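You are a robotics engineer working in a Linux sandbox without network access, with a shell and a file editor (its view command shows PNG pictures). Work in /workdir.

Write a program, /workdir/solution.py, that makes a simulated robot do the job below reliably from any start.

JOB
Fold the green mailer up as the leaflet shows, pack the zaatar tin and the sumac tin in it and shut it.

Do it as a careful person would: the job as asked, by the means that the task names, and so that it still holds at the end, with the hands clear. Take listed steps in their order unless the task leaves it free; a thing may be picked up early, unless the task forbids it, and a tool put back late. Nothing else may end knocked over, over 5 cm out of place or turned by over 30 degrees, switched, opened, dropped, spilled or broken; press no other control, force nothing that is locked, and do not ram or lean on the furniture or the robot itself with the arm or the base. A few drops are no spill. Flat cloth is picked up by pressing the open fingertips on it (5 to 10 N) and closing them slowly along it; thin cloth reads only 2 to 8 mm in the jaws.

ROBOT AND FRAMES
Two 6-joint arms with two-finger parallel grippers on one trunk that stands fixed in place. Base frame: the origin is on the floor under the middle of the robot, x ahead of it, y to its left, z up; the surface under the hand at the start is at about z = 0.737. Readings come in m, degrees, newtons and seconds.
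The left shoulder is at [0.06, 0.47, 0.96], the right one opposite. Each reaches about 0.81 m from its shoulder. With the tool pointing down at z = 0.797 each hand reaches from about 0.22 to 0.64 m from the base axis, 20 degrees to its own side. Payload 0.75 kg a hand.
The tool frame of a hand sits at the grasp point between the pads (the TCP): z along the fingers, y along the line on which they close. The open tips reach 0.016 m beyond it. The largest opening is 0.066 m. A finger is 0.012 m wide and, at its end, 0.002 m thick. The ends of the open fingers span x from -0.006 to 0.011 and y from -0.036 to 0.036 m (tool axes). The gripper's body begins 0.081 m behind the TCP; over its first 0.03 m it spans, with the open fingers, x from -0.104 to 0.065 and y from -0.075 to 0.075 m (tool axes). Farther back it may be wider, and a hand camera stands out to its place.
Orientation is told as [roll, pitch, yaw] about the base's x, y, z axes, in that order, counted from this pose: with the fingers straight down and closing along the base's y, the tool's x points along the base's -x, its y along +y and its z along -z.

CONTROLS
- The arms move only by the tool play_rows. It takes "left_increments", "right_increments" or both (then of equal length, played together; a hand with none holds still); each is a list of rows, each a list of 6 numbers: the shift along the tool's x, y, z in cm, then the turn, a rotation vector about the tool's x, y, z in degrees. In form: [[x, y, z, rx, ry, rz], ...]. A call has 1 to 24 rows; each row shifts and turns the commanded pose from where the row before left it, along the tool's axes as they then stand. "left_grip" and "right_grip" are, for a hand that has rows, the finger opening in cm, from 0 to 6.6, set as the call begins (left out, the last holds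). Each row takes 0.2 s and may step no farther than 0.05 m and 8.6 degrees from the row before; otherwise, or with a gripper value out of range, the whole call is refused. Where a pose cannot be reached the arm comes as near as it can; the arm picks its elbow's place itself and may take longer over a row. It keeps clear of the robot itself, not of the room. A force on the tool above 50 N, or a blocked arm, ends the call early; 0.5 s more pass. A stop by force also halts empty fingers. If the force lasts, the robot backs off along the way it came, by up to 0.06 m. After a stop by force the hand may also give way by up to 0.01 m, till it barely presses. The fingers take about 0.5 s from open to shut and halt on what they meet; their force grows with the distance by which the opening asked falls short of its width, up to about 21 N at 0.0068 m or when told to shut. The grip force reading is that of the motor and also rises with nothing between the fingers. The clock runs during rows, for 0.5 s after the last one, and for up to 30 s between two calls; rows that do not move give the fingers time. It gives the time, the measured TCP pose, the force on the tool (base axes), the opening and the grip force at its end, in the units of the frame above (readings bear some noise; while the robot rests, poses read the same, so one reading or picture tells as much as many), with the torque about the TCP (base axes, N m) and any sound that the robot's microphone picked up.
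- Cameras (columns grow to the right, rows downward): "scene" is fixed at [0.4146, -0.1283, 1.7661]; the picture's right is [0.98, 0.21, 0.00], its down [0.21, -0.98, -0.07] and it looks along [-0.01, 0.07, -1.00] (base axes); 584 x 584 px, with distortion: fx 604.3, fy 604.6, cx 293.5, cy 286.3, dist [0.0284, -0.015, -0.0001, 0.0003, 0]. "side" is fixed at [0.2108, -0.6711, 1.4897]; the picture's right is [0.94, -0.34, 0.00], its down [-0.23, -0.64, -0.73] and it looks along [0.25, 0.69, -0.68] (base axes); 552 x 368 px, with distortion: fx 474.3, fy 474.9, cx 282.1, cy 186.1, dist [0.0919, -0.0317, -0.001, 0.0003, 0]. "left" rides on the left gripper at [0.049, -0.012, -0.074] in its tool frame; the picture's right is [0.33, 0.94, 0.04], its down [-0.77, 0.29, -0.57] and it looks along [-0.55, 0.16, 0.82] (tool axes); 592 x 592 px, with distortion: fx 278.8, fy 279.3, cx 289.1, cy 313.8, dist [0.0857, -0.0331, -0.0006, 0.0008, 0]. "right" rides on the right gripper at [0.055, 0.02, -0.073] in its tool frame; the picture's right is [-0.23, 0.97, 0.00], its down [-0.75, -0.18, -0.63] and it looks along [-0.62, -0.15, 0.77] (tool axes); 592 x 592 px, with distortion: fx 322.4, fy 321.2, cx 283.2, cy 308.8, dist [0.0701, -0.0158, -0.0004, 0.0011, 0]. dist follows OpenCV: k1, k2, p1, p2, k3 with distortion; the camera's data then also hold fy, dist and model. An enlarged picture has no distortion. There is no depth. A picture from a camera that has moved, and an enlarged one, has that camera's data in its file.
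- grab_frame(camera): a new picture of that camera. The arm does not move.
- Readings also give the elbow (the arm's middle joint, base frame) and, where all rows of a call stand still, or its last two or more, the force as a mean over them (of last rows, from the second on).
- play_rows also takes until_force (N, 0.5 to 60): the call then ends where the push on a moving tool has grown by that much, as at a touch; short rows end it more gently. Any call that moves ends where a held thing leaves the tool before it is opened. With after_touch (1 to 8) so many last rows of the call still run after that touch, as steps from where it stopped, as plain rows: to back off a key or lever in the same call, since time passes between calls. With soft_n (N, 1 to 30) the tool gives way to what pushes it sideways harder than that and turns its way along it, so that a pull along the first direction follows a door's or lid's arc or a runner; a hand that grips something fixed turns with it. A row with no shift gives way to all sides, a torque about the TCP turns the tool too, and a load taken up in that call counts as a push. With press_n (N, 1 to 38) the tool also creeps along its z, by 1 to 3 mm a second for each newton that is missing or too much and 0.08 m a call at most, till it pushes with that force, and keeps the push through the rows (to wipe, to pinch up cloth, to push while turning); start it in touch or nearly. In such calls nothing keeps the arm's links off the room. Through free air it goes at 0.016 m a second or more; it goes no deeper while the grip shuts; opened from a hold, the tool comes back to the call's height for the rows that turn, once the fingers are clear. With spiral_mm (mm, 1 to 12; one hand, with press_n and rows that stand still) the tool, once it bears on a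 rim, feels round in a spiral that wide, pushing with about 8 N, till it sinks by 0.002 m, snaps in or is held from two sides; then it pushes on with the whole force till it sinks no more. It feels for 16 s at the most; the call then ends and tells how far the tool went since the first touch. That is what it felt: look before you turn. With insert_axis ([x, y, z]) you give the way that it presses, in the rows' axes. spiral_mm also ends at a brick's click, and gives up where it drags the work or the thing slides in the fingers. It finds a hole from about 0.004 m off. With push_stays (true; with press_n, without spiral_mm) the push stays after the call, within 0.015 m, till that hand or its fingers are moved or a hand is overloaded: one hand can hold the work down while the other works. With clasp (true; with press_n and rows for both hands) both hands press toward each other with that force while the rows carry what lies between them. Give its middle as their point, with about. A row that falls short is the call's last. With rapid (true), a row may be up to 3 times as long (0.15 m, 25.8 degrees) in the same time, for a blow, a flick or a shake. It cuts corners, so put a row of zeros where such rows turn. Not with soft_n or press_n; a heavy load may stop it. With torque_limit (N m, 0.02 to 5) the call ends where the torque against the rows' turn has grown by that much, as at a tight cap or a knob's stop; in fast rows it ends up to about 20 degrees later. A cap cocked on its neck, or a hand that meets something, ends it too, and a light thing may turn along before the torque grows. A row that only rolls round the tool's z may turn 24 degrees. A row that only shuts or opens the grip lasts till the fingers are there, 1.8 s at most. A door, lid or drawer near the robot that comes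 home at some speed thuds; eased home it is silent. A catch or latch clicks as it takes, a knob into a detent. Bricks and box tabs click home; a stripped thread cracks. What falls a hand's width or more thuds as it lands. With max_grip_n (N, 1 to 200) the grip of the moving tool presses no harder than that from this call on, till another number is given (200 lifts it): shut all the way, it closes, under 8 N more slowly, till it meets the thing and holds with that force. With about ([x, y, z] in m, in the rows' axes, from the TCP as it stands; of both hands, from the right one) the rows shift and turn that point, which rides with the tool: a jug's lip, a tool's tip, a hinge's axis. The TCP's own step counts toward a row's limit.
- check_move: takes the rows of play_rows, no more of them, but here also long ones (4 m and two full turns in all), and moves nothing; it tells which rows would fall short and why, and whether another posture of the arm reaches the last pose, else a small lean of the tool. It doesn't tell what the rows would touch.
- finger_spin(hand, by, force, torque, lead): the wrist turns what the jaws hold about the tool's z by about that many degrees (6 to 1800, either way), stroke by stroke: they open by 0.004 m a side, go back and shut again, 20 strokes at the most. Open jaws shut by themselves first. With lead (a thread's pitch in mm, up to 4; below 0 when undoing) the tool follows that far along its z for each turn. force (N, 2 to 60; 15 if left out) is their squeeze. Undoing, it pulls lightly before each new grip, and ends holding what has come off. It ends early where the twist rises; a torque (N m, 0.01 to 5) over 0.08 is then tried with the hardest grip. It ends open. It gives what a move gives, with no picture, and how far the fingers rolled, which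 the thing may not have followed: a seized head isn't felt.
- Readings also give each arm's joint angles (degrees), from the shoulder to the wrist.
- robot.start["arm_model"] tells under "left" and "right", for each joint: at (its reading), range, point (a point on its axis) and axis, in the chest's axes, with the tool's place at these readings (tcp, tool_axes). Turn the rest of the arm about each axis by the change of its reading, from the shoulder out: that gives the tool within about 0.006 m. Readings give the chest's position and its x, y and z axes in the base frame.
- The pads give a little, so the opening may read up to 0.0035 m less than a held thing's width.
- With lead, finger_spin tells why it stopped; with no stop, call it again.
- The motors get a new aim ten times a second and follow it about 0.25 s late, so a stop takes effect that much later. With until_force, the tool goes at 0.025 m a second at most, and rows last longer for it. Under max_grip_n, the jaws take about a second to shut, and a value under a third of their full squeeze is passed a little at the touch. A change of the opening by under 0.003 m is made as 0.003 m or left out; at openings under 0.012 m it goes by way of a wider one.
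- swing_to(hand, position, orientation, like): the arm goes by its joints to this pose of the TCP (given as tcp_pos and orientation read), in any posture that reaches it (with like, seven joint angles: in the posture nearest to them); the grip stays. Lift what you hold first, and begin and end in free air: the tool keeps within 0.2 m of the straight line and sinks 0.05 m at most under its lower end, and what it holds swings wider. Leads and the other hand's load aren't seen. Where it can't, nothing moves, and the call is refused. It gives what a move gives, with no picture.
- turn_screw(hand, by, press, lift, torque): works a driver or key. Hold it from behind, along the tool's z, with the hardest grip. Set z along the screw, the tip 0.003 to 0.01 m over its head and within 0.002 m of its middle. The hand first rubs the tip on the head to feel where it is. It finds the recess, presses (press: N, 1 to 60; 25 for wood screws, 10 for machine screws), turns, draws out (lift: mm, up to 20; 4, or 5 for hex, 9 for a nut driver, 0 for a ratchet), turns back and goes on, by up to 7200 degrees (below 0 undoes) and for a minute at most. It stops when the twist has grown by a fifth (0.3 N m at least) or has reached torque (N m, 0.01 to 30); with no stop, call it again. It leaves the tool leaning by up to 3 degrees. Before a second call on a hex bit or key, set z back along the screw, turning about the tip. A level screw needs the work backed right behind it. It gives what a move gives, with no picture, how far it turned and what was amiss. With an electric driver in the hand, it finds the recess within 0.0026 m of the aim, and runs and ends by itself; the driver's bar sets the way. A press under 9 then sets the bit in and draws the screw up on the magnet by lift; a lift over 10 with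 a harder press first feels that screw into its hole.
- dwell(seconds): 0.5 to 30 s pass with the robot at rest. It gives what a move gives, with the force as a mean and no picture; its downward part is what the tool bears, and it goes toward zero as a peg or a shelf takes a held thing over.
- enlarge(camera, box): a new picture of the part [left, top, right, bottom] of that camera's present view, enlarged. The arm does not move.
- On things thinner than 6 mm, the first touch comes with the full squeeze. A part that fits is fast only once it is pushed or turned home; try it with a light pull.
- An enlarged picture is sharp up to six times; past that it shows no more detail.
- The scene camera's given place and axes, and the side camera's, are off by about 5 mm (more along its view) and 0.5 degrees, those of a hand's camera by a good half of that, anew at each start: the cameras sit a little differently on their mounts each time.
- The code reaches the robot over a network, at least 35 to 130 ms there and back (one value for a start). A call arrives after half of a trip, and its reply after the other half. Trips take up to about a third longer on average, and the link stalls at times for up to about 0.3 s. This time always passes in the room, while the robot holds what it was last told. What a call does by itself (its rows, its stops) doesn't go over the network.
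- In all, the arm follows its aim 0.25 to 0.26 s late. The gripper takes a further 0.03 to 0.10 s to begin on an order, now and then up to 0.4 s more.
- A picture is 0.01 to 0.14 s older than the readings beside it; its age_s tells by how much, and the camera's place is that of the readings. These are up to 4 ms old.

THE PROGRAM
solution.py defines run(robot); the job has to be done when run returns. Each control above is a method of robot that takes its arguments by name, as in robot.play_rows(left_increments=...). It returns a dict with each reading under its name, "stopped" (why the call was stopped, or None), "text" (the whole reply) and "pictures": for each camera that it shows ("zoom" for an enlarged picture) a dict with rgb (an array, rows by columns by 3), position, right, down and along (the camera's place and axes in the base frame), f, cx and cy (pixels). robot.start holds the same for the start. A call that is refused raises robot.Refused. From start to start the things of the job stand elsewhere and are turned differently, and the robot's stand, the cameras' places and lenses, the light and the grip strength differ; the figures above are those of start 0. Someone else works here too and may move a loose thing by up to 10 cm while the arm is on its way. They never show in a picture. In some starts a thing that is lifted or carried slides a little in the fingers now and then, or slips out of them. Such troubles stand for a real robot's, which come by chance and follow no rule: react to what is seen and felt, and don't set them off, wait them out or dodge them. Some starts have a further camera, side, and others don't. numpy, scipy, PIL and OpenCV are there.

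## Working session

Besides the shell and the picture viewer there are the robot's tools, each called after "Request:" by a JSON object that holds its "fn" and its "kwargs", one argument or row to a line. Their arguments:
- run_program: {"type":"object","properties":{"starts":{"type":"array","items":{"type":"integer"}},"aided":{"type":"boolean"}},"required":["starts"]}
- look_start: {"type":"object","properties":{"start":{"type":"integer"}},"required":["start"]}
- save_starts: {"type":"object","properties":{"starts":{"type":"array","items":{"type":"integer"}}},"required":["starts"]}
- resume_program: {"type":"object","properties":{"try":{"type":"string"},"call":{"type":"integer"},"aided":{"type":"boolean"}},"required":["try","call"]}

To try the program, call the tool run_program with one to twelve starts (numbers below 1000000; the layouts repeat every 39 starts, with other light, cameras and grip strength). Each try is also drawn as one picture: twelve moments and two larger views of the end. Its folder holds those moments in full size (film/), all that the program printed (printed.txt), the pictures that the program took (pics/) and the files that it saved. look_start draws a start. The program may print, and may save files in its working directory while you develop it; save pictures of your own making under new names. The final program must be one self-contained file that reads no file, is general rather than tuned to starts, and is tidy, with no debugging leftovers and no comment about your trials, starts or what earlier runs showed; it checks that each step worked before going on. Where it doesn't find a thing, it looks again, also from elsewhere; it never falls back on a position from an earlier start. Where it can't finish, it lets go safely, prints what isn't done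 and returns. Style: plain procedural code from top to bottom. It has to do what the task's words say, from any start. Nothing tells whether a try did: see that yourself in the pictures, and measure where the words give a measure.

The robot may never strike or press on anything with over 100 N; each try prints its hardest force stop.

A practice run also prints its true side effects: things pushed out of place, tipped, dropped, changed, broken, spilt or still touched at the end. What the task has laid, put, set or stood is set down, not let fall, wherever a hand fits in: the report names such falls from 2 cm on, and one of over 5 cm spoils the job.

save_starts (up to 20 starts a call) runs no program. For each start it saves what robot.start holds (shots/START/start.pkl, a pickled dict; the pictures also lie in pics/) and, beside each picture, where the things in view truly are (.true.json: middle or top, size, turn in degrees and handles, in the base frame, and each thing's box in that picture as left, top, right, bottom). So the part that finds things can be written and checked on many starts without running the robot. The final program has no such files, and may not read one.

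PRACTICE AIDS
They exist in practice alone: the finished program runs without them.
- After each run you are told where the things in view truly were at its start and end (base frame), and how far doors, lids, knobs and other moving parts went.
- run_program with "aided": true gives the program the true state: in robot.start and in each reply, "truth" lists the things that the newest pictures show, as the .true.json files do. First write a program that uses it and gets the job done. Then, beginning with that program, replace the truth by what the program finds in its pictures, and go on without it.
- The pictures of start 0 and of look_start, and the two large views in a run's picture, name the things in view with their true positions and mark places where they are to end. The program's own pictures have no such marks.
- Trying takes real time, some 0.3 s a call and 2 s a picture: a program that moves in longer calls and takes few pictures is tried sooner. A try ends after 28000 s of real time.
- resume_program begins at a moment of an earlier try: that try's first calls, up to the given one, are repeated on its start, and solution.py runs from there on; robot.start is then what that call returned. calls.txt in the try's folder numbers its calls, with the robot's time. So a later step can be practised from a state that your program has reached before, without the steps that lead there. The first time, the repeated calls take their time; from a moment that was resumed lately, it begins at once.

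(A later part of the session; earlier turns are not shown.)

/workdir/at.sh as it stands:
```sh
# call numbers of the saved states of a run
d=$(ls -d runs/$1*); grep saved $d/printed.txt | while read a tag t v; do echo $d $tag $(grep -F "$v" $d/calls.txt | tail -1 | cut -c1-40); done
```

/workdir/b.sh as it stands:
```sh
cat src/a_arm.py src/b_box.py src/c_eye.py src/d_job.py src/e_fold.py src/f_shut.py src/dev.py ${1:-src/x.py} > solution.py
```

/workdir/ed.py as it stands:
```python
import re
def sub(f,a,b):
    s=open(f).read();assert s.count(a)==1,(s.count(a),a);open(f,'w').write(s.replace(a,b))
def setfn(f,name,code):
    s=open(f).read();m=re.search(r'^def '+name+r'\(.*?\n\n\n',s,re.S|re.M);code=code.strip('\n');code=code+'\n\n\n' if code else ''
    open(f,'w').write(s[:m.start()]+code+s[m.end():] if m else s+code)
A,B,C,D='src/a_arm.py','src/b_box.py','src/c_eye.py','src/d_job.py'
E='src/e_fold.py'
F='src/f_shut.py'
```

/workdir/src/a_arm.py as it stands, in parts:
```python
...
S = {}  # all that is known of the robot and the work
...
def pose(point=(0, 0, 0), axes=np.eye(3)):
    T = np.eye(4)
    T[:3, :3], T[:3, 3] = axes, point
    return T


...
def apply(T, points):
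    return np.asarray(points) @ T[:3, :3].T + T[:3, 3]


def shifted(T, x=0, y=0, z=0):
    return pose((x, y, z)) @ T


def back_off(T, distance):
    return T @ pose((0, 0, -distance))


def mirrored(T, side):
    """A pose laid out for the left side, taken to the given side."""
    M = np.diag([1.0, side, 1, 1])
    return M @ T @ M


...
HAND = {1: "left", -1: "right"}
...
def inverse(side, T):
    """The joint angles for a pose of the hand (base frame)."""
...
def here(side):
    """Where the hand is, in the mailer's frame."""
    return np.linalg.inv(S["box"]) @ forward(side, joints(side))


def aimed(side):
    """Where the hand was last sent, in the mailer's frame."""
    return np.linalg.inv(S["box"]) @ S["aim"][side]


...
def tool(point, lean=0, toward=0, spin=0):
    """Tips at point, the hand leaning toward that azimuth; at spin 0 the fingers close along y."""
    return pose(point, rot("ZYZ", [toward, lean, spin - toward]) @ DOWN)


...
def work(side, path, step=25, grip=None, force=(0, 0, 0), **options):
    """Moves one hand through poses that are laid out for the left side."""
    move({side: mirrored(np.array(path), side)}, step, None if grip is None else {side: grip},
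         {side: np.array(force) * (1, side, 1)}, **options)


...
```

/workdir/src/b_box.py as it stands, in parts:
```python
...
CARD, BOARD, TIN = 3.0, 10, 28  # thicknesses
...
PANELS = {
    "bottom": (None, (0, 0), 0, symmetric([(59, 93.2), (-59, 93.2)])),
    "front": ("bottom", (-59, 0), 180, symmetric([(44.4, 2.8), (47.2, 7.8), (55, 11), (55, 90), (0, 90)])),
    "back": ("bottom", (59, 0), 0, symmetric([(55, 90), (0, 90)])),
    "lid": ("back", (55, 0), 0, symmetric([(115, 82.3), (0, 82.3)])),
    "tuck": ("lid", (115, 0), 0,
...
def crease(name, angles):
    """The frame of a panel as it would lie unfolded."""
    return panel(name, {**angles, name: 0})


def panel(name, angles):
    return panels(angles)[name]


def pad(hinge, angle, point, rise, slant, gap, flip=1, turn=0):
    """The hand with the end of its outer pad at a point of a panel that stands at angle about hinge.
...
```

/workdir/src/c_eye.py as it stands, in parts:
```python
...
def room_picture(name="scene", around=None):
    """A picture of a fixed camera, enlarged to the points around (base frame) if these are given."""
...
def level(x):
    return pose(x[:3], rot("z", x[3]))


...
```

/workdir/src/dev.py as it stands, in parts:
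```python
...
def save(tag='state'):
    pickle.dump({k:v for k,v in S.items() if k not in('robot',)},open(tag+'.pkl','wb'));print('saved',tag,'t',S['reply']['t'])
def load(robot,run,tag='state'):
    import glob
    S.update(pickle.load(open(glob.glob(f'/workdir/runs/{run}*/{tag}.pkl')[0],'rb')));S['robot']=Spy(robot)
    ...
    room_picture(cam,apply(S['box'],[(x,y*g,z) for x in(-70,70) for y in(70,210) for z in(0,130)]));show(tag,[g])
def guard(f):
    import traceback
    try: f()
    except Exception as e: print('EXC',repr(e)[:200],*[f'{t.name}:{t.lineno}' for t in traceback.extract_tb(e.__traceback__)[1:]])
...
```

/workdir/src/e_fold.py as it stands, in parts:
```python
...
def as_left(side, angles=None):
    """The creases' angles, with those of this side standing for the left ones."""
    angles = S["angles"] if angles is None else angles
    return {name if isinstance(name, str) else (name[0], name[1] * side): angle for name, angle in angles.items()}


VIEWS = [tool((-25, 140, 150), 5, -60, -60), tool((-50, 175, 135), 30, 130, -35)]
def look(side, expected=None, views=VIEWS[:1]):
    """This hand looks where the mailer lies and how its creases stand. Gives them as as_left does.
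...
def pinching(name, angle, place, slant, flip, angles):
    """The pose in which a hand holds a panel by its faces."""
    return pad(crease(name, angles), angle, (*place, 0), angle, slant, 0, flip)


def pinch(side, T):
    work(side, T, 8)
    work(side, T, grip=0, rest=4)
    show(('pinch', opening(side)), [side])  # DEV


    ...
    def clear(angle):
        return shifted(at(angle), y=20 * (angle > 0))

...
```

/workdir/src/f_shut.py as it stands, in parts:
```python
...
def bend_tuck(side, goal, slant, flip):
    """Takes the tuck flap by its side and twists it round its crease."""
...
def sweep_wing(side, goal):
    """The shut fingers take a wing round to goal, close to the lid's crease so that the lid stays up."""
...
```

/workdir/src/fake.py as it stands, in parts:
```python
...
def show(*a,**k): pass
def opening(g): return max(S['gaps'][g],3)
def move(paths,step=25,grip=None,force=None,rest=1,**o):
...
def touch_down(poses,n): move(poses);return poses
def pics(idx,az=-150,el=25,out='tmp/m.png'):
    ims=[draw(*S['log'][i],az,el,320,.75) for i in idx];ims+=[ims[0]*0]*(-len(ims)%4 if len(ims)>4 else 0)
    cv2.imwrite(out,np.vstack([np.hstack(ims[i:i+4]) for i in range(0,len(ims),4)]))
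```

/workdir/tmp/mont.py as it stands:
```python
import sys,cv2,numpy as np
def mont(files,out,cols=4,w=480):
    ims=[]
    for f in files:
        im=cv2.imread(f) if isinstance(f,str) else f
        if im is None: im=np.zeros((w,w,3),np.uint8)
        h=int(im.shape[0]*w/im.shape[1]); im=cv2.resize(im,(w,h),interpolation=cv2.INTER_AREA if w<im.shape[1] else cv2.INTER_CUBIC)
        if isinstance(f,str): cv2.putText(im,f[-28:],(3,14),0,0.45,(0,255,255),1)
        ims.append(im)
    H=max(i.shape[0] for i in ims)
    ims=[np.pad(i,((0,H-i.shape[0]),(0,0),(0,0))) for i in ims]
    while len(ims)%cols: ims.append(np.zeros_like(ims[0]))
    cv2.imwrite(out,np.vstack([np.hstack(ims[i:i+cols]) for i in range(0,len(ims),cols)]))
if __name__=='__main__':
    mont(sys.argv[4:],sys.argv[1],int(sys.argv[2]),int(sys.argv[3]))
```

View /workdir/tmp/m.png

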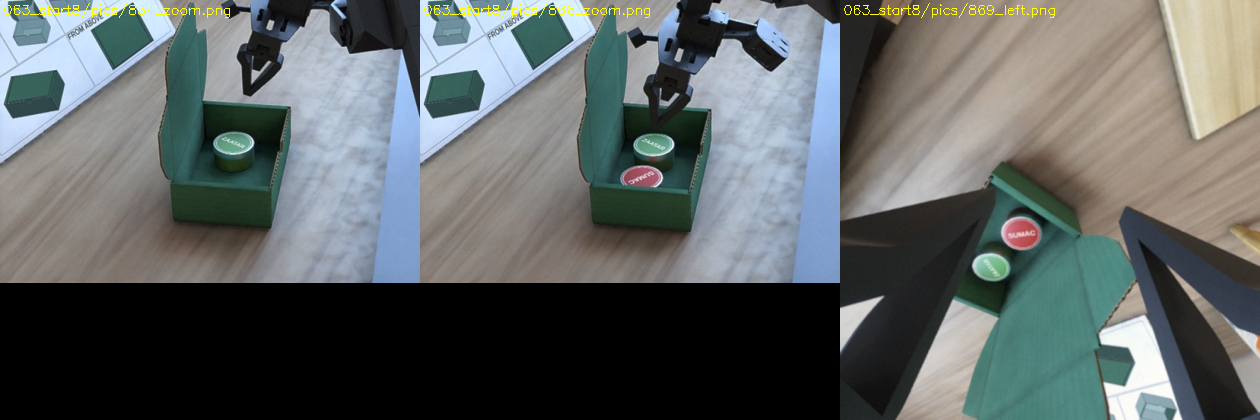

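```bash
cd /workdir && cat > src/x.py <<'EOF'
def hold_tin(side):
    T=tool((-4,35,30),24,175,180)
    work(side,[shifted(back_off(T,80),y=60),back_off(T,60),back_off(T,15)],35,20,rest=0)
    touch_down({side:mirrored(T,side)},25)
def off_tin(side):
    move({side:[here(side),back_off(aimed(side),60),shifted(back_off(aimed(side),80),y=60*side)]},rest=0)
def zshow(tag,g,cam='side'):
    if not S.get('zs'): return S.get('verbose') and show(tag,[g])
    if cam not in S['cameras']: room_picture(cam)
    room_picture(cam,apply(S['box'],[(x,y,z) for x in(-80,110) for y in(-120,120) for z in(0,220)]));show(tag,[g])
def job():
    S['zs']=1
    hold_tin(-1);zshow('hold',-1)
    bend_tuck(1,150,72,-1);look(1,{'tuck':75,'lid':0});save('k')
    sweep_wing(1,170);look(1,{('wing',1):88,'lid':0});save('w')
def run(robot):
    load(robot,'063','t');guard(job)
EOF
sh b.sh
```

```text
(no output)
```

Request:
{"fn": "resume_program", "kwargs": {
  "try": "063_start8",
  "call": 810,
  "aided": true
}}

```text
start 8: the program ran to its end; ended at 947 s after 57 calls; force stops 0; side effects: tin board was pushed out of place; tin zaatar is still touched; picture: runs/064_start8/film.png
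truly, at the start (base frame, m): green mailer middle [0.246, -0.161, 0.747], turned -105.0 degrees; zaatar tin middle [0.456, 0.115, 0.771], turned 176.0 degrees; green mailer inside top [0.25, -0.162, 0.749], turned -105.0 degrees; sumac tin middle [0.376, 0.161, 0.771], turned 93.0 degrees; green mailer right lid wing middle [0.386, -0.305, 0.747], turned to 0.0 degrees (shut 90.0, open 0.0); narrow beech board middle [0.403, 0.137, 0.751], turned -122.0 degrees; green mailer lid middle [0.411, -0.206, 0.747], turned to -0.0 degrees (shut 90.0, open 0.0); green mailer tuck flap middle [0.49, -0.227, 0.747], turned to -0.0 degrees (shut 90.0, open 0.0); green mailer right back ear middle [0.298, -0.296, 0.747], turned to 0.0 degrees (shut 90.0, open 0.0); green mailer back wall middle [0.33, -0.184, 0.747], turned to -0.0 degrees (shut 90.0, open 0.0); green mailer left inner wall middle [0.293, 0.014, 0.747], turned to 0.0 degrees (shut 90.0, open 0.0); green mailer left wall top middle [0.285, -0.015, 0.747], turned to 0.0 degrees (shut 90.0, open 0.0); green mailer left lid wing middle [0.439, -0.108, 0.747], turned to 0.0 degrees (shut 90.0, open 0.0); green mailer left outer wall middle [0.277, -0.045, 0.747], turned to -0.0 degrees (shut 90.0, open 0.0); green mailer right outer wall middle [0.214, -0.278, 0.747], turned to -0.0 degrees (shut 90.0, open 0.0); green mailer right wall top middle [0.206, -0.308, 0.747], turned to 0.0 degrees (shut 90.0, open 0.0)
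truly, at the end (base frame, m): green mailer middle [0.366, -0.004, 0.747], turned -86.0 degrees; zaatar tin middle [0.367, -0.041, 0.764], turned 162.0 degrees; green mailer inside top [0.37, -0.003, 0.749], turned -86.0 degrees; sumac tin middle [0.374, 0.034, 0.764], turned 50.0 degrees; green mailer right inner wall middle [0.373, -0.09, 0.776], turned to 91.3 degrees (shut 90.0, open 0.0); green mailer right wall top middle [0.373, -0.094, 0.803], turned to 88.0 degrees (shut 90.0, open 0.0); green mailer front wall middle [0.308, -0.008, 0.775], turned to 90.0 degrees (shut 90.0, open 0.0); green mailer right outer wall middle [0.373, -0.097, 0.775], turned to 89.5 degrees (shut 90.0, open 0.0); green mailer right back ear middle [0.405, -0.091, 0.773], turned to 89.5 degrees (shut 90.0, open 0.0); green mailer left lid wing middle [0.404, 0.1, 0.86], turned to 18.6 degrees (shut 90.0, open 0.0); green mailer back wall middle [0.425, 0.001, 0.775], turned to 90.7 degrees (shut 90.0, open 0.0); green mailer lid middle [0.418, 0.0, 0.86], turned to 5.9 degrees (shut 90.0, open 0.0); green mailer right lid wing middle [0.425, -0.102, 0.861], turned to 1.2 degrees (shut 90.0, open 0.0); green mailer left wall top middle [0.36, 0.086, 0.803], turned to 88.2 degrees (shut 90.0, open 0.0); green mailer left inner wall middle [0.36, 0.083, 0.776], turned to 91.0 degrees (shut 90.0, open 0.0); green mailer left outer wall middle [0.36, 0.09, 0.775], turned to 89.5 degrees (shut 90.0, open 0.0)
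truly, parts that move: green mailer right lid wing turns from 90 (shut) to 0 (open) degrees: 0 at the start, 0 to 1.3 on the way, 1.2 at the end; green mailer lid turns from 90 (shut) to 0 (open) degrees: -0 at the start, -0.6 to 17.3 on the way, 5.9 at the end; green mailer tuck flap turns from 90 (shut) to 0 (open) degrees: -0 at the start, -0 to 147.2 on the way, 75.3 at the end; green mailer right back ear turns from 90 (shut) to 0 (open) degrees: 0 at the start, 0 to 89.5 on the way, 89.5 at the end; green mailer back wall turns from 90 (shut) to 0 (open) degrees: -0 at the start, -0 to 91.4 on the way, 90.7 at the end; green mailer left inner wall turns from 90 (shut) to 0 (open) degrees: 0 at the start, 0 to 91 on the way, 91 at the end; green mailer left wall top turns from 90 (shut) to 0 (open) degrees: 0 at the start, 0 to 88.2 on the way, 88.2 at the end; green mailer left lid wing turns from 90 (shut) to 0 (open) degrees: 0 at the start, -14 to 41.8 on the way, 18.6 at the end
hold Re[-2,-1,0]F[2,-2,24] box[-3,0,1,-1,0]
('pinch', 1.9) Le[-3,0,1]F[-7,3,2]  tuck=3
(np.float64(46.09926959746608), 1.9) Le[-4,-1,2]F[1,0,3]  tuck=44
(np.float64(98.04963479873305), 1.9) Le[-6,-1,-1]F[-5,2,3]  tuck=96
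(np.float64(150.0), 1.9) Le[-7,-1,-4]F[-6,2,2]  tuck=147 wingL=-14
L35 lid=-1 tuck=80? wingL=6/-1 ERR[-2.8  2.5  0.1]t0 1304
saved k t 914.8
36 Le[-4,0,3]F[11,-1,-4] box[-4,-1,1,0,0] back=91 tuck=75 wingL=20
103 Le[9,4,7]F[9,-1,-3]  lid=17 wingL=22
170 Le[17,13,5]F[-3,6,3]  lid=9 wingL=42
L36 lid=7 wingL=19 ERR[-3.   1.8 -0.3]t0 [-5, 3, 3] 2772
saved w t 946.5
```

```bash
cd /workdir && sh at.sh 064; python tmp/mont.py tmp/m.png 4 360 $(ls runs/064_start8/pics/*zoom*.png | tail -7) $(ls runs/064_start8/pics/*left*.png | tail -1)
```

```text
runs/064_start8 k 846 914.8 s play_rows
runs/064_start8 w 867 946.5 s grab_frame
```

View /workdir/tmp/m.png

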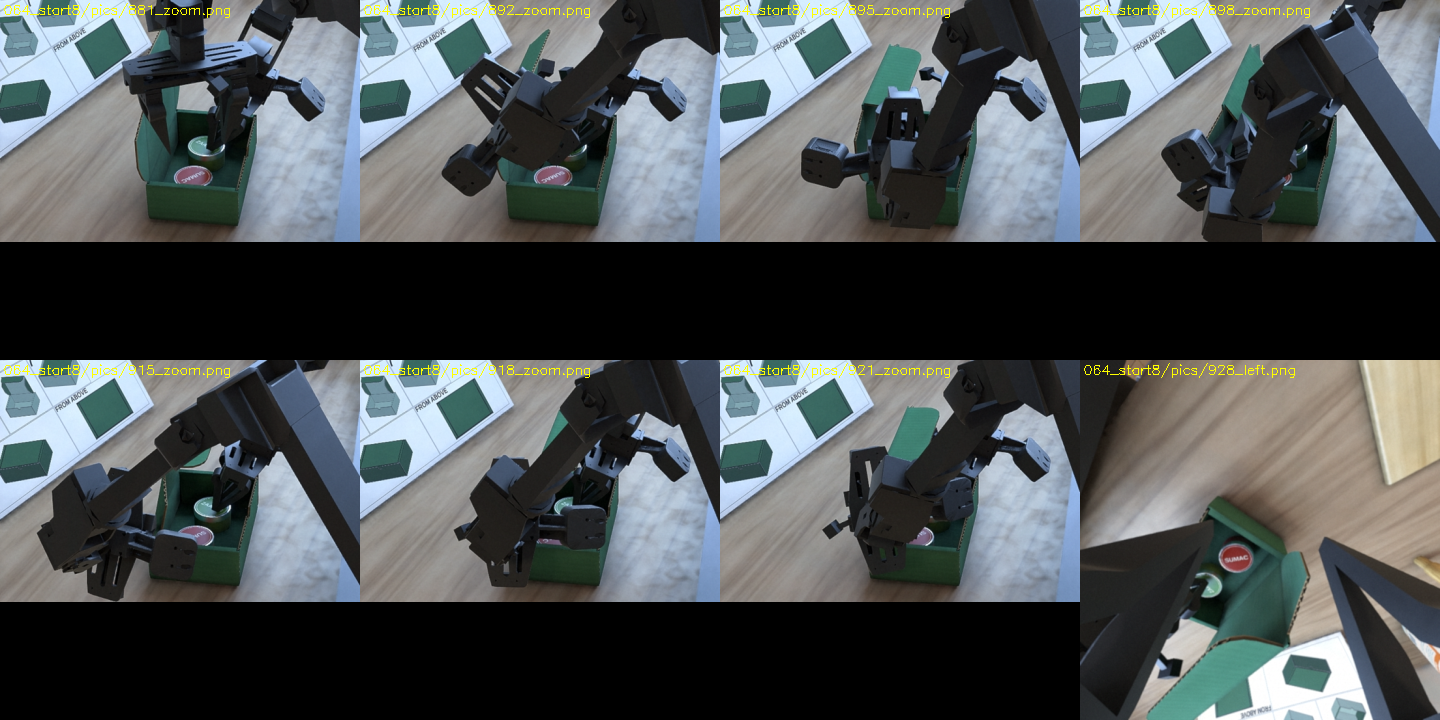

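```bash
cd /workdir && cat > tmp/e.py <<'EOF'
from ed import *
setfn(F,'sweep_wing','''
def fold_wings(slant=-22, flip=-1, most=112):
    """Both hands crease the wings, then hold them in from outside and lower the lid till the walls keep them."""
    name, angles = ("wing", 1), S["angles"]

    def at(wing, rise, gap=CARD, lid=angles["lid"]):
        point = apply(panel(name, {**angles, "lid": lid, name: wing}), (27, -76, -CARD / 2))
        return pad(pose(point, crease(name, angles)[:3, :3]), 0, (0, 0, 0), rise, slant, gap, flip)

    def both(path, step, grip=None, force=(0, 0, 0), **options):
        move({side: mirrored(np.array(path), side) for side in HAND}, step, grip and dict.fromkeys(HAND, grip),
             {side: np.array(force) * (1, side, 1) for side in HAND}, **options)

    start = {side: angles["wing", side] for side in HAND}
    for distances, step, grip, rest in (((80, 35), 35, 26, 0), ((0,), 8, 26, 1), ((0,), 8, 0, 4)):
        move({side: [mirrored(back_off(at(a, a), d), side) for d in distances] for side, a in start.items()},
             step, dict.fromkeys(HAND, grip), rest=rest)
    zshow(('pinch', opening(1), opening(-1)), 0)  # DEV
    for left, right in ((55, 55), (most, 55), (55, most), (75, 75)):
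        goal = {1: left, -1: right}
        move({side: [mirrored(at(a, a), side) for a in np.linspace(start[side], goal[side], 7)[1:]] for side in HAND},
             force=dict.fromkeys(HAND, (0, 0, -3)))
        start = goal
        zshow((left, right), 0)  # DEV
    for wing, rise, gap in ((85, 65, 13), (95, 50, 24), (102, 25, 34)):
        both(at(wing, rise, gap), 6, gap, (0, (55 - wing) / 8, -1))
        zshow((wing, gap), 0)  # DEV
    for part in np.array_split(np.linspace(angles["lid"], 56, 12), 3):  # DEV
        both([at(102, 25, 34, lid) for lid in part], 5, force=(-1, -6, -3))
        zshow(round(part[-1]), 0)  # DEV
    both([shifted(at(90, 25, 34, 54), y=y, z=z) for y, z in ((5, 0), (25, 8), (70, 50))], 12, rest=0)
''')
setfn(F,'bend_tuck','''
def bend_tuck(side, goal=150):
    """Takes the tuck flap by its side and twists it round its crease."""
    angles = as_left(side)

    def at(angle, lid=0):
        return pinching("tuck", angle, (30, 60), 72, -1, {**angles, "lid": lid})

    start, rest = at(angles["tuck"], angles["lid"]), 0.5 * goal
    work(side, [back_off(start, 80), back_off(start, 35)], 35, 24, rest=0)
    pinch(side, start)
    work(side, [at(a) for a in np.linspace(angles["tuck"], goal, 15)], force=(1, 0, -8))
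    zshow('twisted', side)  # DEV
    work(side, [at(a) for a in np.linspace(goal, rest, 6)], force=np.linspace((1, 0, -8), (0, 0, 0), 6))
    work(side, at(rest), grip=24, rest=2)
    work(side, back_off(at(rest), 70), 15, rest=0)
''')
EOF
PYTHONPATH=. python tmp/e.py; cat > tmp/t7.py <<'EOF'
exec(open('src/fake.py').read())
def zshow(*a):pass
S['box']=level((375,0,742,0))
S['angles']={**{n:90 for n in PANELS if n!='bottom'},'lid':0,'tuck':75,('wing',1):0,('wing',-1):0}
def home():
    for g in HAND: S['aim'][g]=S['box']@mirrored(VIEWS[0],g)
def qr(g,n0): q=np.array([inverse(g,S['box']@l[0][g]) for l in S['log'][n0:]]);print('   q',q.min(0).round(),q.max(0).round())
S['skip']=[('wing',1),('wing',-1)]
for sl,fl in((-30,-1),(-22,1),(-22,-1)):
    home();print('wing',sl,fl);n=len(S['log']);fold_wings(sl,fl);qr(1,n)
pics([n+2,n+3,n+4,n+5,n+6,n+8,n+9,n+12],-160,50)
EOF
python tmp/t7.py
```

```text
wing -30 -1
4 fold_wings L:tuck=(6,f+,5)
5 fold_wings R:hand=(25,rail,2) R:tuck=(6,f-,5)
9 both L:tuck=(-1,f+,0) R:tuck=(-1,f-,0) R:hand=(-10,d405,0)
   q [ -70.   11.   80. -157.   26.  -55.] [-21.  43. 142. 150.  76.  60.]
wing -22 1
17 fold_wings LREACH=(0,[-47,21,129,175,39,-177],4) RREACH=(0,[47,21,129,-175,39,177],4)
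19 fold_wings R:hand=(27,rail,1)
23 both L:tuck=(-1,f+,0) R:tuck=(-1,f-,0) R:hand=(-10,d405,0) L:lid=(-1,f+,0) R:lid=(-1,f-,0)
   q [ -71.   15.   80. -160.   38. -167.] [-19.  45. 144. 157.  80. 174.]
wing -22 -1
31 fold_wings LREACH=(0,[-47,22,129,175,40,2],4) RREACH=(0,[47,22,129,-175,40,-2],4)
33 fold_wings R:hand=(27,rail,2)
37 both L:tuck=(-1,f+,0) R:tuck=(-1,f-,0) R:hand=(-10,wrist,0) L:lid=(2,f-,0) R:lid=(2,f+,0)
   q [ -71.   16.   80. -160.   39.  -45.] [-19.  46. 144. 157.  80.  56.]
```

View /workdir/tmp/m.png

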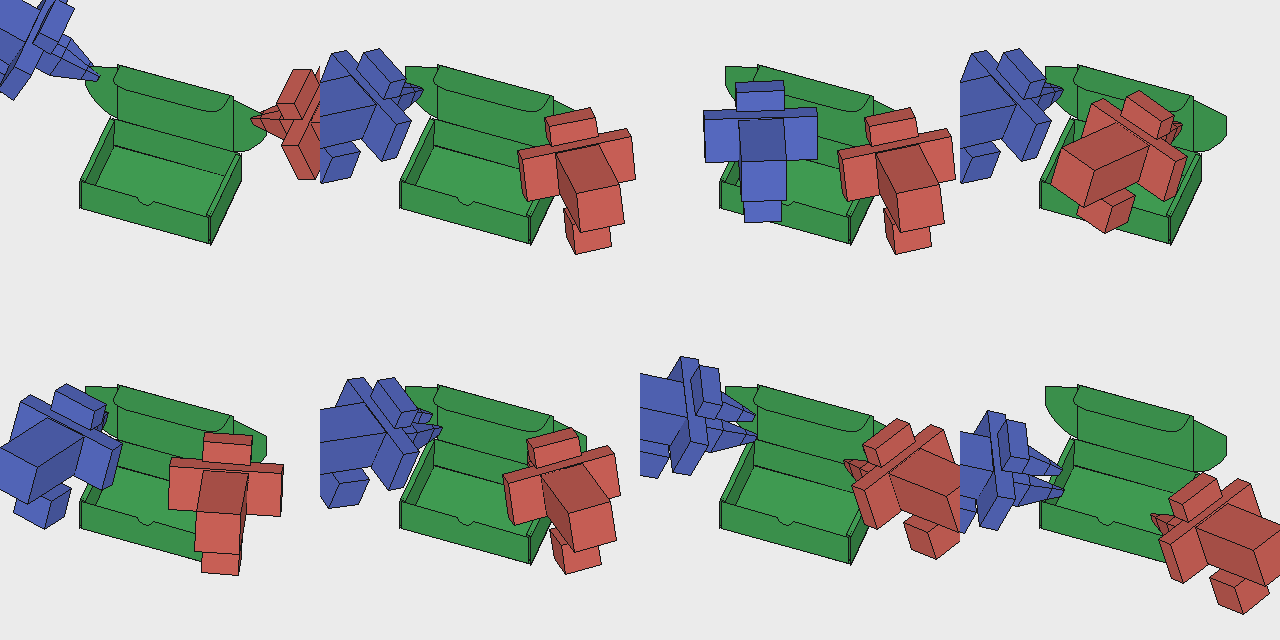

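```bash
cd /workdir && cat > tmp/e.py <<'EOF'
from ed import *
setfn(F,'fold_wings','''
def fold_wings(slant=-56, most=112):
    """Both hands crease the wings, then hold them in from outside and lower the lid till the walls keep them."""
    name, angles = ("wing", 1), dict(S["angles"])

    def at(wing, rise, gap=CARD, lid=angles["lid"]):
        point = apply(panel(name, {**angles, "lid": lid, name: wing}), (28, -82, -CARD / 2))
        return pad(pose(point, crease(name, angles)[:3, :3]), 0, (0, 0, 0), rise, slant, gap, -1) @ pose((-6, 0, 0))

    def both(path, step, grip=None, force=(0, 0, 0), **options):
        move({side: mirrored(np.array(path), side) for side in HAND}, step, grip and dict.fromkeys(HAND, grip),
             {side: np.array(force) * (1, side, 1) for side in HAND}, **options)

    start = {side: angles["wing", side] for side in HAND}
    for distances, step, grip, rest in (((80, 35), 35, 26, 0), ((0,), 8, 26, 1), ((0,), 8, 0, 4)):
        move({side: [mirrored(back_off(at(a, a), d), side) for d in distances] for side, a in start.items()},
             step, dict.fromkeys(HAND, grip), rest=rest)
    zshow(('pinch', opening(1), opening(-1)), 0)  # DEV
    for left, right in ((55, 55), (most, 55), (55, most), (75, 75)):
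        goal = {1: left, -1: right}
        move({side: [mirrored(at(a, a), side) for a in np.linspace(start[side], goal[side], 7)[1:]] for side in HAND},
             force=dict.fromkeys(HAND, (0, 0, -3)))
        start = goal
        zshow((left, right), 0)  # DEV
    for wing, rise, gap in ((85, 60, 13), (95, 38, 24), (102, 10, 32)):
        both(at(wing, rise, gap), 6, gap, (0, (55 - wing) / 8, -1))
        zshow((wing, gap), 0)  # DEV
    for part in np.array_split(np.linspace(angles["lid"], 46, 12), 3):  # DEV
        both([at(102, 10, 32, lid) for lid in part], 5, force=(-1, -6, -3))
        zshow(round(part[-1]), 0)  # DEV
    both([shifted(at(90, 10, 32, 44), y=y, z=z) for y, z in ((5, 0), (25, 8), (70, 50))], 12, rest=0)
''')
EOF
PYTHONPATH=. python tmp/e.py; cat > tmp/t7.py <<'EOF'
exec(open('src/fake.py').read())
def zshow(t,g):
    if isinstance(t,int): print('  lid',t,clear({g:aimed(g) for g in HAND},S['gaps'],{**S['angles'],'lid':t},14,S['skip']))
S['box']=level((375,0,742,0))
S['angles']={**{n:90 for n in PANELS if n!='bottom'},'lid':0,'tuck':45,('wing',1):0,('wing',-1):0}
def home():
    for g in HAND: S['aim'][g]=S['box']@mirrored(VIEWS[0],g)
def qr(g,n0): q=np.array([inverse(g,S['box']@l[0][g]) for l in S['log'][n0:]]);print('   q',q.min(0).round(),q.max(0).round())
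S['skip']=[('wing',1),('wing',-1)]
for sl,tk in((-52,52),(-56,52),(-56,45)):
    S['angles']['tuck']=tk
    home();print('wing',sl,tk);n=len(S['log']);fold_wings(sl);qr(1,n)
EOF
python tmp/t7.py
```

```text
wing -52 52
3 fold_wings Lnear=(0,[-47,16,113,7,13,171],4) Rnear=(0,[47,16,113,-7,13,-171],4)
4 fold_wings L:tuck=(4,bf+,5) R:hand=(18,rail,5)
5 fold_wings R:hand=(17,rail,0) R:tuck=(4,bf-,5)
6 fold_wings R:tuck=(7,bf-,0) R:hand=(21,rail,0)
8 both L:tuck=(7,f+,0) R:tuck=(7,f-,0) R:hand=(22,d405,0) Lnear=(0,[-49,17,111,-8,14,-169],0) Rnear=(0,[49,17,111,8,14,169],0)
  lid 13 {'L:lid': (13, 'f-'), 'R:lid': (13, 'f+')}
  lid 29 {'L:lid': (10, 'f-'), 'R:lid': (10, 'f+')}
  lid 46 {'L:lid': (7, 'f-'), 'L:tuck': (8, 'f+'), 'R:lid': (7, 'f+'), 'R:tuck': (8, 'f-')}
   q [ -64.    6.   77.  -66.   14. -169.] [-28.  37. 126.  48.  69. 134.]
wing -56 52
18 fold_wings L:tuck=(0,bf+,5) R:hand=(14,rail,5)
19 fold_wings L:tuck=(5,bf+,0) R:hand=(14,rail,5) R:tuck=(0,bf-,5)
20 fold_wings R:tuck=(3,bf-,0) R:hand=(18,rail,0)
22 both L:tuck=(4,f+,0) R:tuck=(4,f-,0) R:hand=(13,d405,0)
  lid 13 {'L:lid': (11, 'f-'), 'L:tuck': (13, 'f-'), 'R:lid': (11, 'f+'), 'R:tuck': (13, 'f+')}
  lid 29 {'L:lid': (7, 'f-'), 'L:tuck': (12, 'f+'), 'R:lid': (7, 'f+'), 'R:tuck': (12, 'f-')}
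  lid 46 {'L:lid': (5, 'f-'), 'L:tuck': (6, 'f+'), 'R:lid': (5, 'f+'), 'R:tuck': (6, 'f-')}
   q [ -63.    6.   76.  -50.   21. -173.] [-30.  36. 123.  39.  69. 146.]
wing -56 45
32 fold_wings R:hand=(14,rail,5) L:tuck=(6,bf+,5)
33 fold_wings R:hand=(14,rail,5) R:tuck=(6,bf-,5)
34 fold_wings R:hand=(18,rail,0)
36 both L:tuck=(7,f+,0) R:tuck=(7,f-,0) R:hand=(13,d405,0)
  lid 13 {'L:lid': (11, 'f-'), 'L:tuck': (14, 'f-'), 'R:lid': (11, 'f+'), 'R:tuck': (14, 'f+')}
  lid 29 {'L:lid': (7, 'f-'), 'L:tuck': (13, 'f-'), 'R:lid': (7, 'f+'), 'R:tuck': (13, 'f+')}
  lid 46 {'L:lid': (5, 'f-'), 'L:tuck': (7, 'f+'), 'R:lid': (5, 'f+'), 'R:tuck': (7, 'f-')}
   q [ -63.    6.   76.  -50.   21. -173.] [-30.  36. 123.  39.  69. 146.]
```

```bash
cd /workdir && cat > tmp/e.py <<'EOF'
from ed import *
sub(F,"rise, slant, gap, -1) @ pose((-6, 0, 0))","rise, slant, gap) @ pose((6, 0, 0))")
sub(F,"((55, 55), (most, 55), (55, most), (75, 75))","((50, 50), (most, 50), (60, 60), (52, most), (72, 72))")
sub(F,"slant=-56","slant=-54")
EOF
PYTHONPATH=. python tmp/e.py; sed -i 's/for sl,tk in.*/for sl,tk in((-54,52),(-54,45)):/' tmp/t7.py; python tmp/t7.py
```

```text
wing -54 52
4 fold_wings L:tuck=(0,bf-,5) R:hand=(22,rail,5)
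5 fold_wings L:tuck=(4,bf-,0)
6 fold_wings R:tuck=(0,bf+,5) R:hand=(19,rail,5)
7 fold_wings R:tuck=(3,bf+,0) R:hand=(24,rail,0)
  lid 13 {'L:lid': (12, 'f+'), 'L:tuck': (14, 'f+'), 'R:lid': (12, 'f-'), 'R:tuck': (14, 'f-')}
  lid 29 {'L:lid': (8, 'f+'), 'L:tuck': (13, 'f-'), 'R:lid': (8, 'f-'), 'R:tuck': (13, 'f+')}
  lid 46 {'L:lid': (5, 'f+'), 'L:tuck': (6, 'f-'), 'R:lid': (5, 'f-'), 'R:tuck': (6, 'f+')}
   q [ -63.    6.   77.  -56.   18. -100.] [-29.  36. 124.  42.  69.  85.]
wing -54 45
19 fold_wings R:hand=(22,rail,5) L:tuck=(6,bf-,5)
21 fold_wings R:tuck=(6,bf+,5) R:hand=(19,rail,5)
22 fold_wings R:hand=(24,rail,0)
  lid 13 {'L:lid': (12, 'f+'), 'R:lid': (12, 'f-')}
  lid 29 {'L:lid': (8, 'f+'), 'L:tuck': (13, 'f+'), 'R:lid': (8, 'f-'), 'R:tuck': (13, 'f-')}
  lid 46 {'L:lid': (5, 'f+'), 'L:tuck': (7, 'f-'), 'R:lid': (5, 'f-'), 'R:tuck': (7, 'f+')}
   q [ -63.    6.   77.  -56.   18. -100.] [-29.  36. 124.  42.  69.  85.]
```

```bash
cd /workdir && cat > tmp/e.py <<'EOF'
from ed import *
s=open('src/dev.py').read()
a=s.index('def zshow');b=s.index('def guard')
s=s[:a]+'''def zshow(tag,g,cam='side'):
    hs=[g] if g else HAND
    if not S.get('zs'): return S.get('verbose') and show(tag,hs)
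    if cam not in S['cameras']: room_picture(cam)
    room_picture(cam,apply(S['box'],[(x,y*g,z) for x in(-70,70) for y in(70,210) for z in(0,130)] if S['zs']==1 else [(x,y,z) for x in(-80,80) for y in(-110,110) for z in(0,190)]))
    if S['zs']==3: S['robot'].grab_frame(camera=HAND[-g or 1])
    show(tag,hs)
'''+s[b:]
open('src/dev.py','w').write(s)
EOF
PYTHONPATH=. python tmp/e.py; cat > src/x.py <<'EOF'
def job():
    S['zs']=2
    bend_tuck(1,98);look(1,{'tuck':45,'lid':0});look(-1);save('k')
    fold_wings();look(1,{('wing',1):88,('wing',-1):88,'lid':40});look(-1);save('w')
def run(robot):
    load(robot,'063','t');guard(job)
EOF
sh b.sh
```

```text
(no output)
```

Request:
{"fn": "resume_program", "kwargs": {
  "try": "063_start8",
  "call": 810,
  "aided": true
}}

```text
start 8: the program ran to its end; ended at 950 s after 73 calls; force stops 0; side effects: tin board was pushed out of place; picture: runs/065_start8/film.png
truly, at the start (base frame, m): green mailer middle [0.246, -0.161, 0.747], turned -105.0 degrees; zaatar tin middle [0.456, 0.115, 0.771], turned 176.0 degrees; green mailer inside top [0.25, -0.162, 0.749], turned -105.0 degrees; sumac tin middle [0.376, 0.161, 0.771], turned 93.0 degrees; green mailer right lid wing middle [0.386, -0.305, 0.747], turned to 0.0 degrees (shut 90.0, open 0.0); narrow beech board middle [0.403, 0.137, 0.751], turned -122.0 degrees; green mailer lid middle [0.411, -0.206, 0.747], turned to -0.0 degrees (shut 90.0, open 0.0); green mailer tuck flap middle [0.49, -0.227, 0.747], turned to -0.0 degrees (shut 90.0, open 0.0); green mailer right back ear middle [0.298, -0.296, 0.747], turned to 0.0 degrees (shut 90.0, open 0.0); green mailer back wall middle [0.33, -0.184, 0.747], turned to -0.0 degrees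 (shut 90.0, open 0.0); green mailer left inner wall middle [0.293, 0.014, 0.747], turned to 0.0 degrees (shut 90.0, open 0.0); green mailer left wall top middle [0.285, -0.015, 0.747], turned to 0.0 degrees (shut 90.0, open 0.0); green mailer left lid wing middle [0.439, -0.108, 0.747], turned to 0.0 degrees (shut 90.0, open 0.0); green mailer left outer wall middle [0.277, -0.045, 0.747], turned to -0.0 degrees (shut 90.0, open 0.0); green mailer right outer wall middle [0.214, -0.278, 0.747], turned to -0.0 degrees (shut 90.0, open 0.0); green mailer right wall top middle [0.206, -0.308, 0.747], turned to 0.0 degrees (shut 90.0, open 0.0)
truly, at the end (base frame, m): green mailer middle [0.38, -0.001, 0.747], turned -89.0 degrees; zaatar tin middle [0.388, -0.039, 0.764], turned 151.0 degrees; green mailer inside top [0.384, -0.001, 0.749], turned -89.0 degrees; sumac tin middle [0.389, 0.036, 0.764], turned 47.0 degrees; green mailer right lid wing middle [0.426, -0.093, 0.862], turned to 57.2 degrees (shut 90.0, open 0.0); green mailer left lid wing middle [0.424, 0.092, 0.862], turned to 57.8 degrees (shut 90.0, open 0.0); green mailer left wall top middle [0.379, 0.089, 0.803], turned to 88.2 degrees (shut 90.0, open 0.0); green mailer right wall top middle [0.381, -0.091, 0.803], turned to 88.0 degrees (shut 90.0, open 0.0); green mailer left outer wall middle [0.379, 0.092, 0.775], turned to 89.5 degrees (shut 90.0, open 0.0); green mailer right outer wall middle [0.381, -0.095, 0.775], turned to 89.5 degrees (shut 90.0, open 0.0); green mailer left inner wall middle [0.379, 0.085, 0.776], turned to 91.0 degrees (shut 90.0, open 0.0); green mailer right inner wall middle [0.381, -0.088, 0.776], turned to 91.3 degrees (shut 90.0, open 0.0); green mailer tuck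 flap middle [0.43, -0.001, 0.936], turned to 38.8 degrees (shut 90.0, open 0.0); green mailer right back ear middle [0.415, -0.091, 0.774], turned to 89.5 degrees (shut 90.0, open 0.0); green mailer left back ear middle [0.412, 0.089, 0.774], turned to 89.5 degrees (shut 90.0, open 0.0); green mailer lid middle [0.442, 0.0, 0.86], turned to -1.3 degrees (shut 90.0, open 0.0)
truly, parts that move: green mailer right lid wing turns from 90 (shut) to 0 (open) degrees: 0 at the start, 0 to 111.8 on the way, 57.2 at the end; green mailer lid turns from 90 (shut) to 0 (open) degrees: -0 at the start, -2.4 to 1.7 on the way, -1.3 at the end; green mailer tuck flap turns from 90 (shut) to 0 (open) degrees: -0 at the start, -0 to 98.4 on the way, 38.8 at the end; green mailer right back ear turns from 90 (shut) to 0 (open) degrees: 0 at the start, 0 to 89.5 on the way, 89.5 at the end; green mailer back wall turns from 90 (shut) to 0 (open) degrees: -0 at the start, -0 to 89.8 on the way, 89.4 at the end; green mailer left inner wall turns from 90 (shut) to 0 (open) degrees: 0 at the start, 0 to 91 on the way, 91 at the end; green mailer left wall top turns from 90 (shut) to 0 (open) degrees: 0 at the start, 0 to 88.2 on the way, 88.2 at the end; green mailer left lid wing turns from 90 (shut) to 0 (open) degrees: 0 at the start, 0 to 111.8 on the way, 57.8 at the end
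('pinch', 1.9) Le[-3,0,1]F[-7,5,1] box[-3,0,1,-1,0] tuck=3
twisted Le[-6,0,-2]F[-3,2,9] box[-3,1,2,-2,0] tuck=98
L35 lid=-1 tuck=53/50 wingL=4/-0 ERR[-2.6  3.5 -0.6]t0 1170
L36 [-2, 4, -1] 1461
saved k t 905.4
('pinch', 1.9, 1.9) Le[-2,1,2]F[-3,1,0] Re[-1,2,1]F[0,-1,3] box[-2,-3,2,0,0] tuck=50
(50, 50) Le[-2,0,3]F[-2,1,7] Re[-1,1,1]F[1,1,3] box[-3,-2,1,0,0] wingL=50 wingR=49
(112, 50) Le[-2,0,4]F[-2,8,5] Re[-1,2,1]F[0,1,7] box[-2,-2,1,0,0] tuck=42 wingL=112
(60, 60) Le[-3,0,3]F[3,-6,2] Re[0,2,1]F[-4,-6,2] box[-1,-2,2,0,0] wingL=60 wingR=59
(52, 112) Le[-2,1,3]F[4,-7,1] Re[-1,1,1]F[-5,-10,5] box[-1,0,1,-1,0] lid=1 tuck=38 wingL=53 wingR=112
(72, 72) Le[-1,0,3]F[-3,6,6] Re[-2,3,0]F[4,9,-1] box[0,0,1,-1,0] wingL=74 wingR=71
(85, 13) Le[-6,-3,-1]F[5,-8,-4] Re[-3,7,1]F[5,6,-2] box[-2,1,3,0,1] lid=0 wingL=93 wingR=91
(95, 24) Le[-6,-4,1]F[6,-6,-2] Re[-4,7,1]F[6,4,-4] box[-6,0,1,-1,0] wingL=104 wingR=102
(102, 32) Le[-12,-8,0]F[-2,1,1] Re[-9,12,3]F[-1,0,2] box[7,1,1,1,0] lid=-2 wingL=58 wingR=83
13 Le[-14,-10,1]F[6,-7,-2] Re[-13,14,1]F[6,7,-3]  lid=-1 wingR=57
29 Le[-13,-9,1]F[0,-1,3] Re[-12,12,1]F[2,1,2] 
46 Le[-12,-7,1]F[1,0,2] Re[-11,11,2]F[1,0,3] 
L37 lid=-8/-1 tuck=55/39 wingL=61 wingR=73/57 ERR[0.1 4.3 1.3]t0 [8, 0, 0] 1341
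L38 lid=-5/-1 tuck=47/39 wingR=59 [-2, 6, 1] 1765
saved w t 949.7
```

```bash
cd /workdir && sh at.sh 065; python tmp/mont.py tmp/m.png 5 300 $(ls runs/065_start8/pics/*zoom*.png | tail -12 | head -10)
```

```text
runs/065_start8 k 835 905.4 s grab_frame
runs/065_start8 w 883 949.7 s grab_frame
```

View /workdir/tmp/m.png

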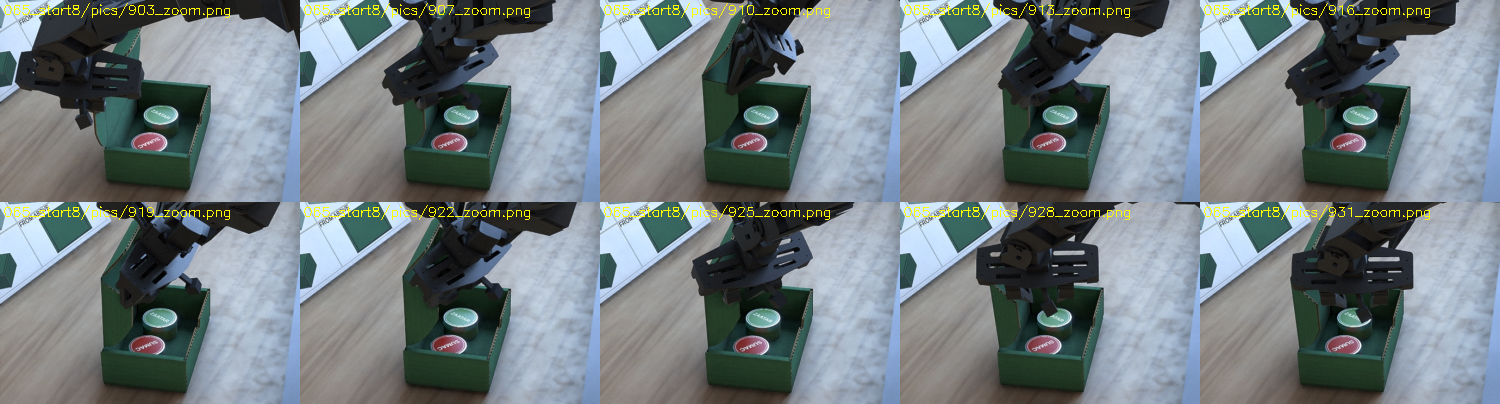

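```bash
cd /workdir && cat > tmp/e.py <<'EOF'
from ed import *
setfn(F,'fold_wings','''
def fold_wings(slant=-53, most=106):
    """Both hands crease the wings, then hold them in from outside and lower the lid till the walls keep them."""
    name, angles = ("wing", 1), dict(S["angles"])

    def at(wing, rise, gap=CARD, lid=angles["lid"]):
        return pad(crease(name, {**angles, "lid": lid}), wing, (26, -82, -CARD / 2), rise, slant, gap) @ pose((6, 0, 0))

    def both(path, step, grip=None, force=(0, 0, 0), **options):
        move({side: mirrored(np.array(path), side) for side in HAND}, step, grip and dict.fromkeys(HAND, grip),
             {side: np.array(force) * (1, side, 1) for side in HAND}, **options)

    start = {side: angles["wing", side] for side in HAND}
    for distances, step, grip, rest in (((80, 35), 35, 26, 0), ((0,), 8, 26, 1), ((0,), 8, 0, 4)):
        move({side: [mirrored(back_off(at(a, a), d), side) for d in distances] for side, a in start.items()},
             step, dict.fromkeys(HAND, grip), rest=rest)
    zshow(('pinch', opening(1), opening(-1)), 0)  # DEV
    for left, right in ((50, 50), (most, 50), (60, 60), (52, most), (72, 72)):
        goal = {1: left, -1: right}
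        move({side: [mirrored(at(a, a), side) for a in np.linspace(start[side], goal[side], 7)[1:]] for side in HAND},
             force=dict.fromkeys(HAND, (0, 0, -3)), rest=0)
        start = goal
    zshow((left, right), 0)  # DEV
    both(at(96, 70, 15), 6, 15, (0, -3.5, -2))
    zshow('fork', 0)  # DEV
    for part in np.array_split(np.linspace(angles["lid"], 44, 12), 3):  # DEV
        both([at(96, 70, 15, lid) for lid in part], 5, force=(-0.5, -3.5, -4))
        zshow(round(part[-1]), 0)  # DEV
    last = at(80, 70, 15, 42)
    both([last, last @ pose((-40, 0, -25)), shifted(last @ pose((-70, 0, -25)), y=40)], 10, rest=0)
    zshow('off', 0)  # DEV
''')
EOF
PYTHONPATH=. python tmp/e.py; sed -i 's/for sl,tk in.*/for sl,tk in((-53,45),):/' tmp/t7.py; python tmp/t7.py; cat > src/x.py <<'EOF'
def job():
    S['zs']=2
    fold_wings();look(1,{('wing',1):88,('wing',-1):88,'lid':40});look(-1);save('w')
def run(robot):
    load(robot,'065','k');guard(job)
EOF
sh b.sh
```

```text
wing -53 45
6 fold_wings R:hand=(27,rail,5)
8 both R:hand=(16,rail,0)
  lid 12 {}
  lid 28 {}
11 both R:hand=(16,rail,0) L:plat=(0,wrist,3) R:plat=(0,wrist,3)
  lid 44 {'L:plat': (0, 'wrist'), 'R:plat': (0, 'wrist')}
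12 both L:plat=(2,wrist,0) R:plat=(2,wrist,0) R:hand=(19,rail,1)
   q [ -76.   17.   82.  -45.   17. -144.] [-29.  41. 126. 110.  70.  87.]
```

```bash
cd /workdir && cat > tmp/e.py <<'EOF'
from ed import *
sub(F,'''        return pad(crease(name, {**angles, "lid": lid}), wing, (26, -82, -CARD / 2), rise, slant, gap) @ pose((6, 0, 0))''',
'''        hinge = crease(name, {**angles, "lid": lid})
        return pad(hinge, wing, (26, -82, -CARD / 2), rise, slant - 0.3 * lid, gap) @ pose((6, 0, 0))''')
sub(F,'angles["lid"], 44, 12','angles["lid"], 39, 12')
sub(F,'''    last = at(80, 70, 15, 42)
    both([last, last @ pose((-40, 0, -25)), shifted(last @ pose((-70, 0, -25)), y=40)], 10, rest=0)''','''    last = at(84, 70, 15, 38)
    both([last, last @ pose((-15, 0, -35)), shifted(last @ pose((-15, 0, -50)), y=50, z=25)], 10, rest=0)''')
EOF
PYTHONPATH=. python tmp/e.py; python tmp/t7.py; python - <<'EOF'
import os;os.chdir('/workdir')
exec(open('src/fake.py').read())
a={**{n:90 for n in PANELS if n!='bottom'},'lid':0,'tuck':45}
print(pad(crease(('wing',1),a),90,(26,-82,0),70,-53,15).round(2)*10)
EOF
```

```text
wing -53 45
6 fold_wings R:hand=(27,rail,5)
8 both R:hand=(16,rail,0)
9 both R:hand=(13,rail,3)
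  lid 11 {'R:hand': (13, 'rail')}
10 both R:hand=(9,rail,3)
  lid 25 {'L:tuck': (11, 'f-'), 'R:tuck': (11, 'f+'), 'R:hand': (9, 'rail')}
11 both R:hand=(4,rail,3)
  lid 39 {'L:tuck': (7, 'f-'), 'R:tuck': (7, 'f+'), 'R:hand': (4, 'rail')}
12 both R:hand=(15,rail,0) L:plat=(29,cam,1) R:plat=(29,cam,1)
   q [ -76.   14.   82.  -45.   17. -127.] [-29.  33. 128.  95.  63.  87.]
[[  -7.5    3.4    5.7  304.3]
 [   2.7    9.4   -2.1  751.5]
 [  -6.     0.    -8.  1370. ]
 [   0.     0.     0.    10. ]]
```

```bash
cd /workdir && sed -i 's/at(96, 70, 15), 6, 15/at(96, 58, 18), 6, 18/; s/at(96, 70, 15, lid)/at(96, 58, 18, lid)/; s/at(84, 70, 15, 38)/at(84, 58, 18, 38)/; s/last @ pose((-15, 0, -35)), shifted(last @ pose((-15, 0, -50)), y=50, z=25)/back_off(last, 35), shifted(back_off(last, 45), y=50, z=25)/' src/f_shut.py; python tmp/t7.py; sh b.sh
```

```text
wing -53 45
6 fold_wings R:hand=(27,rail,5)
  lid 11 {}
10 both R:hand=(28,rail,3)
  lid 25 {}
11 both R:hand=(21,rail,3)
  lid 39 {'L:tuck': (11, 'f-'), 'R:tuck': (11, 'f+')}
12 both L:plat=(21,cam,1) R:plat=(21,cam,1)
   q [ -74.   12.   82.  -45.   17. -120.] [-29.  33. 134. 101.  63.  87.]
```

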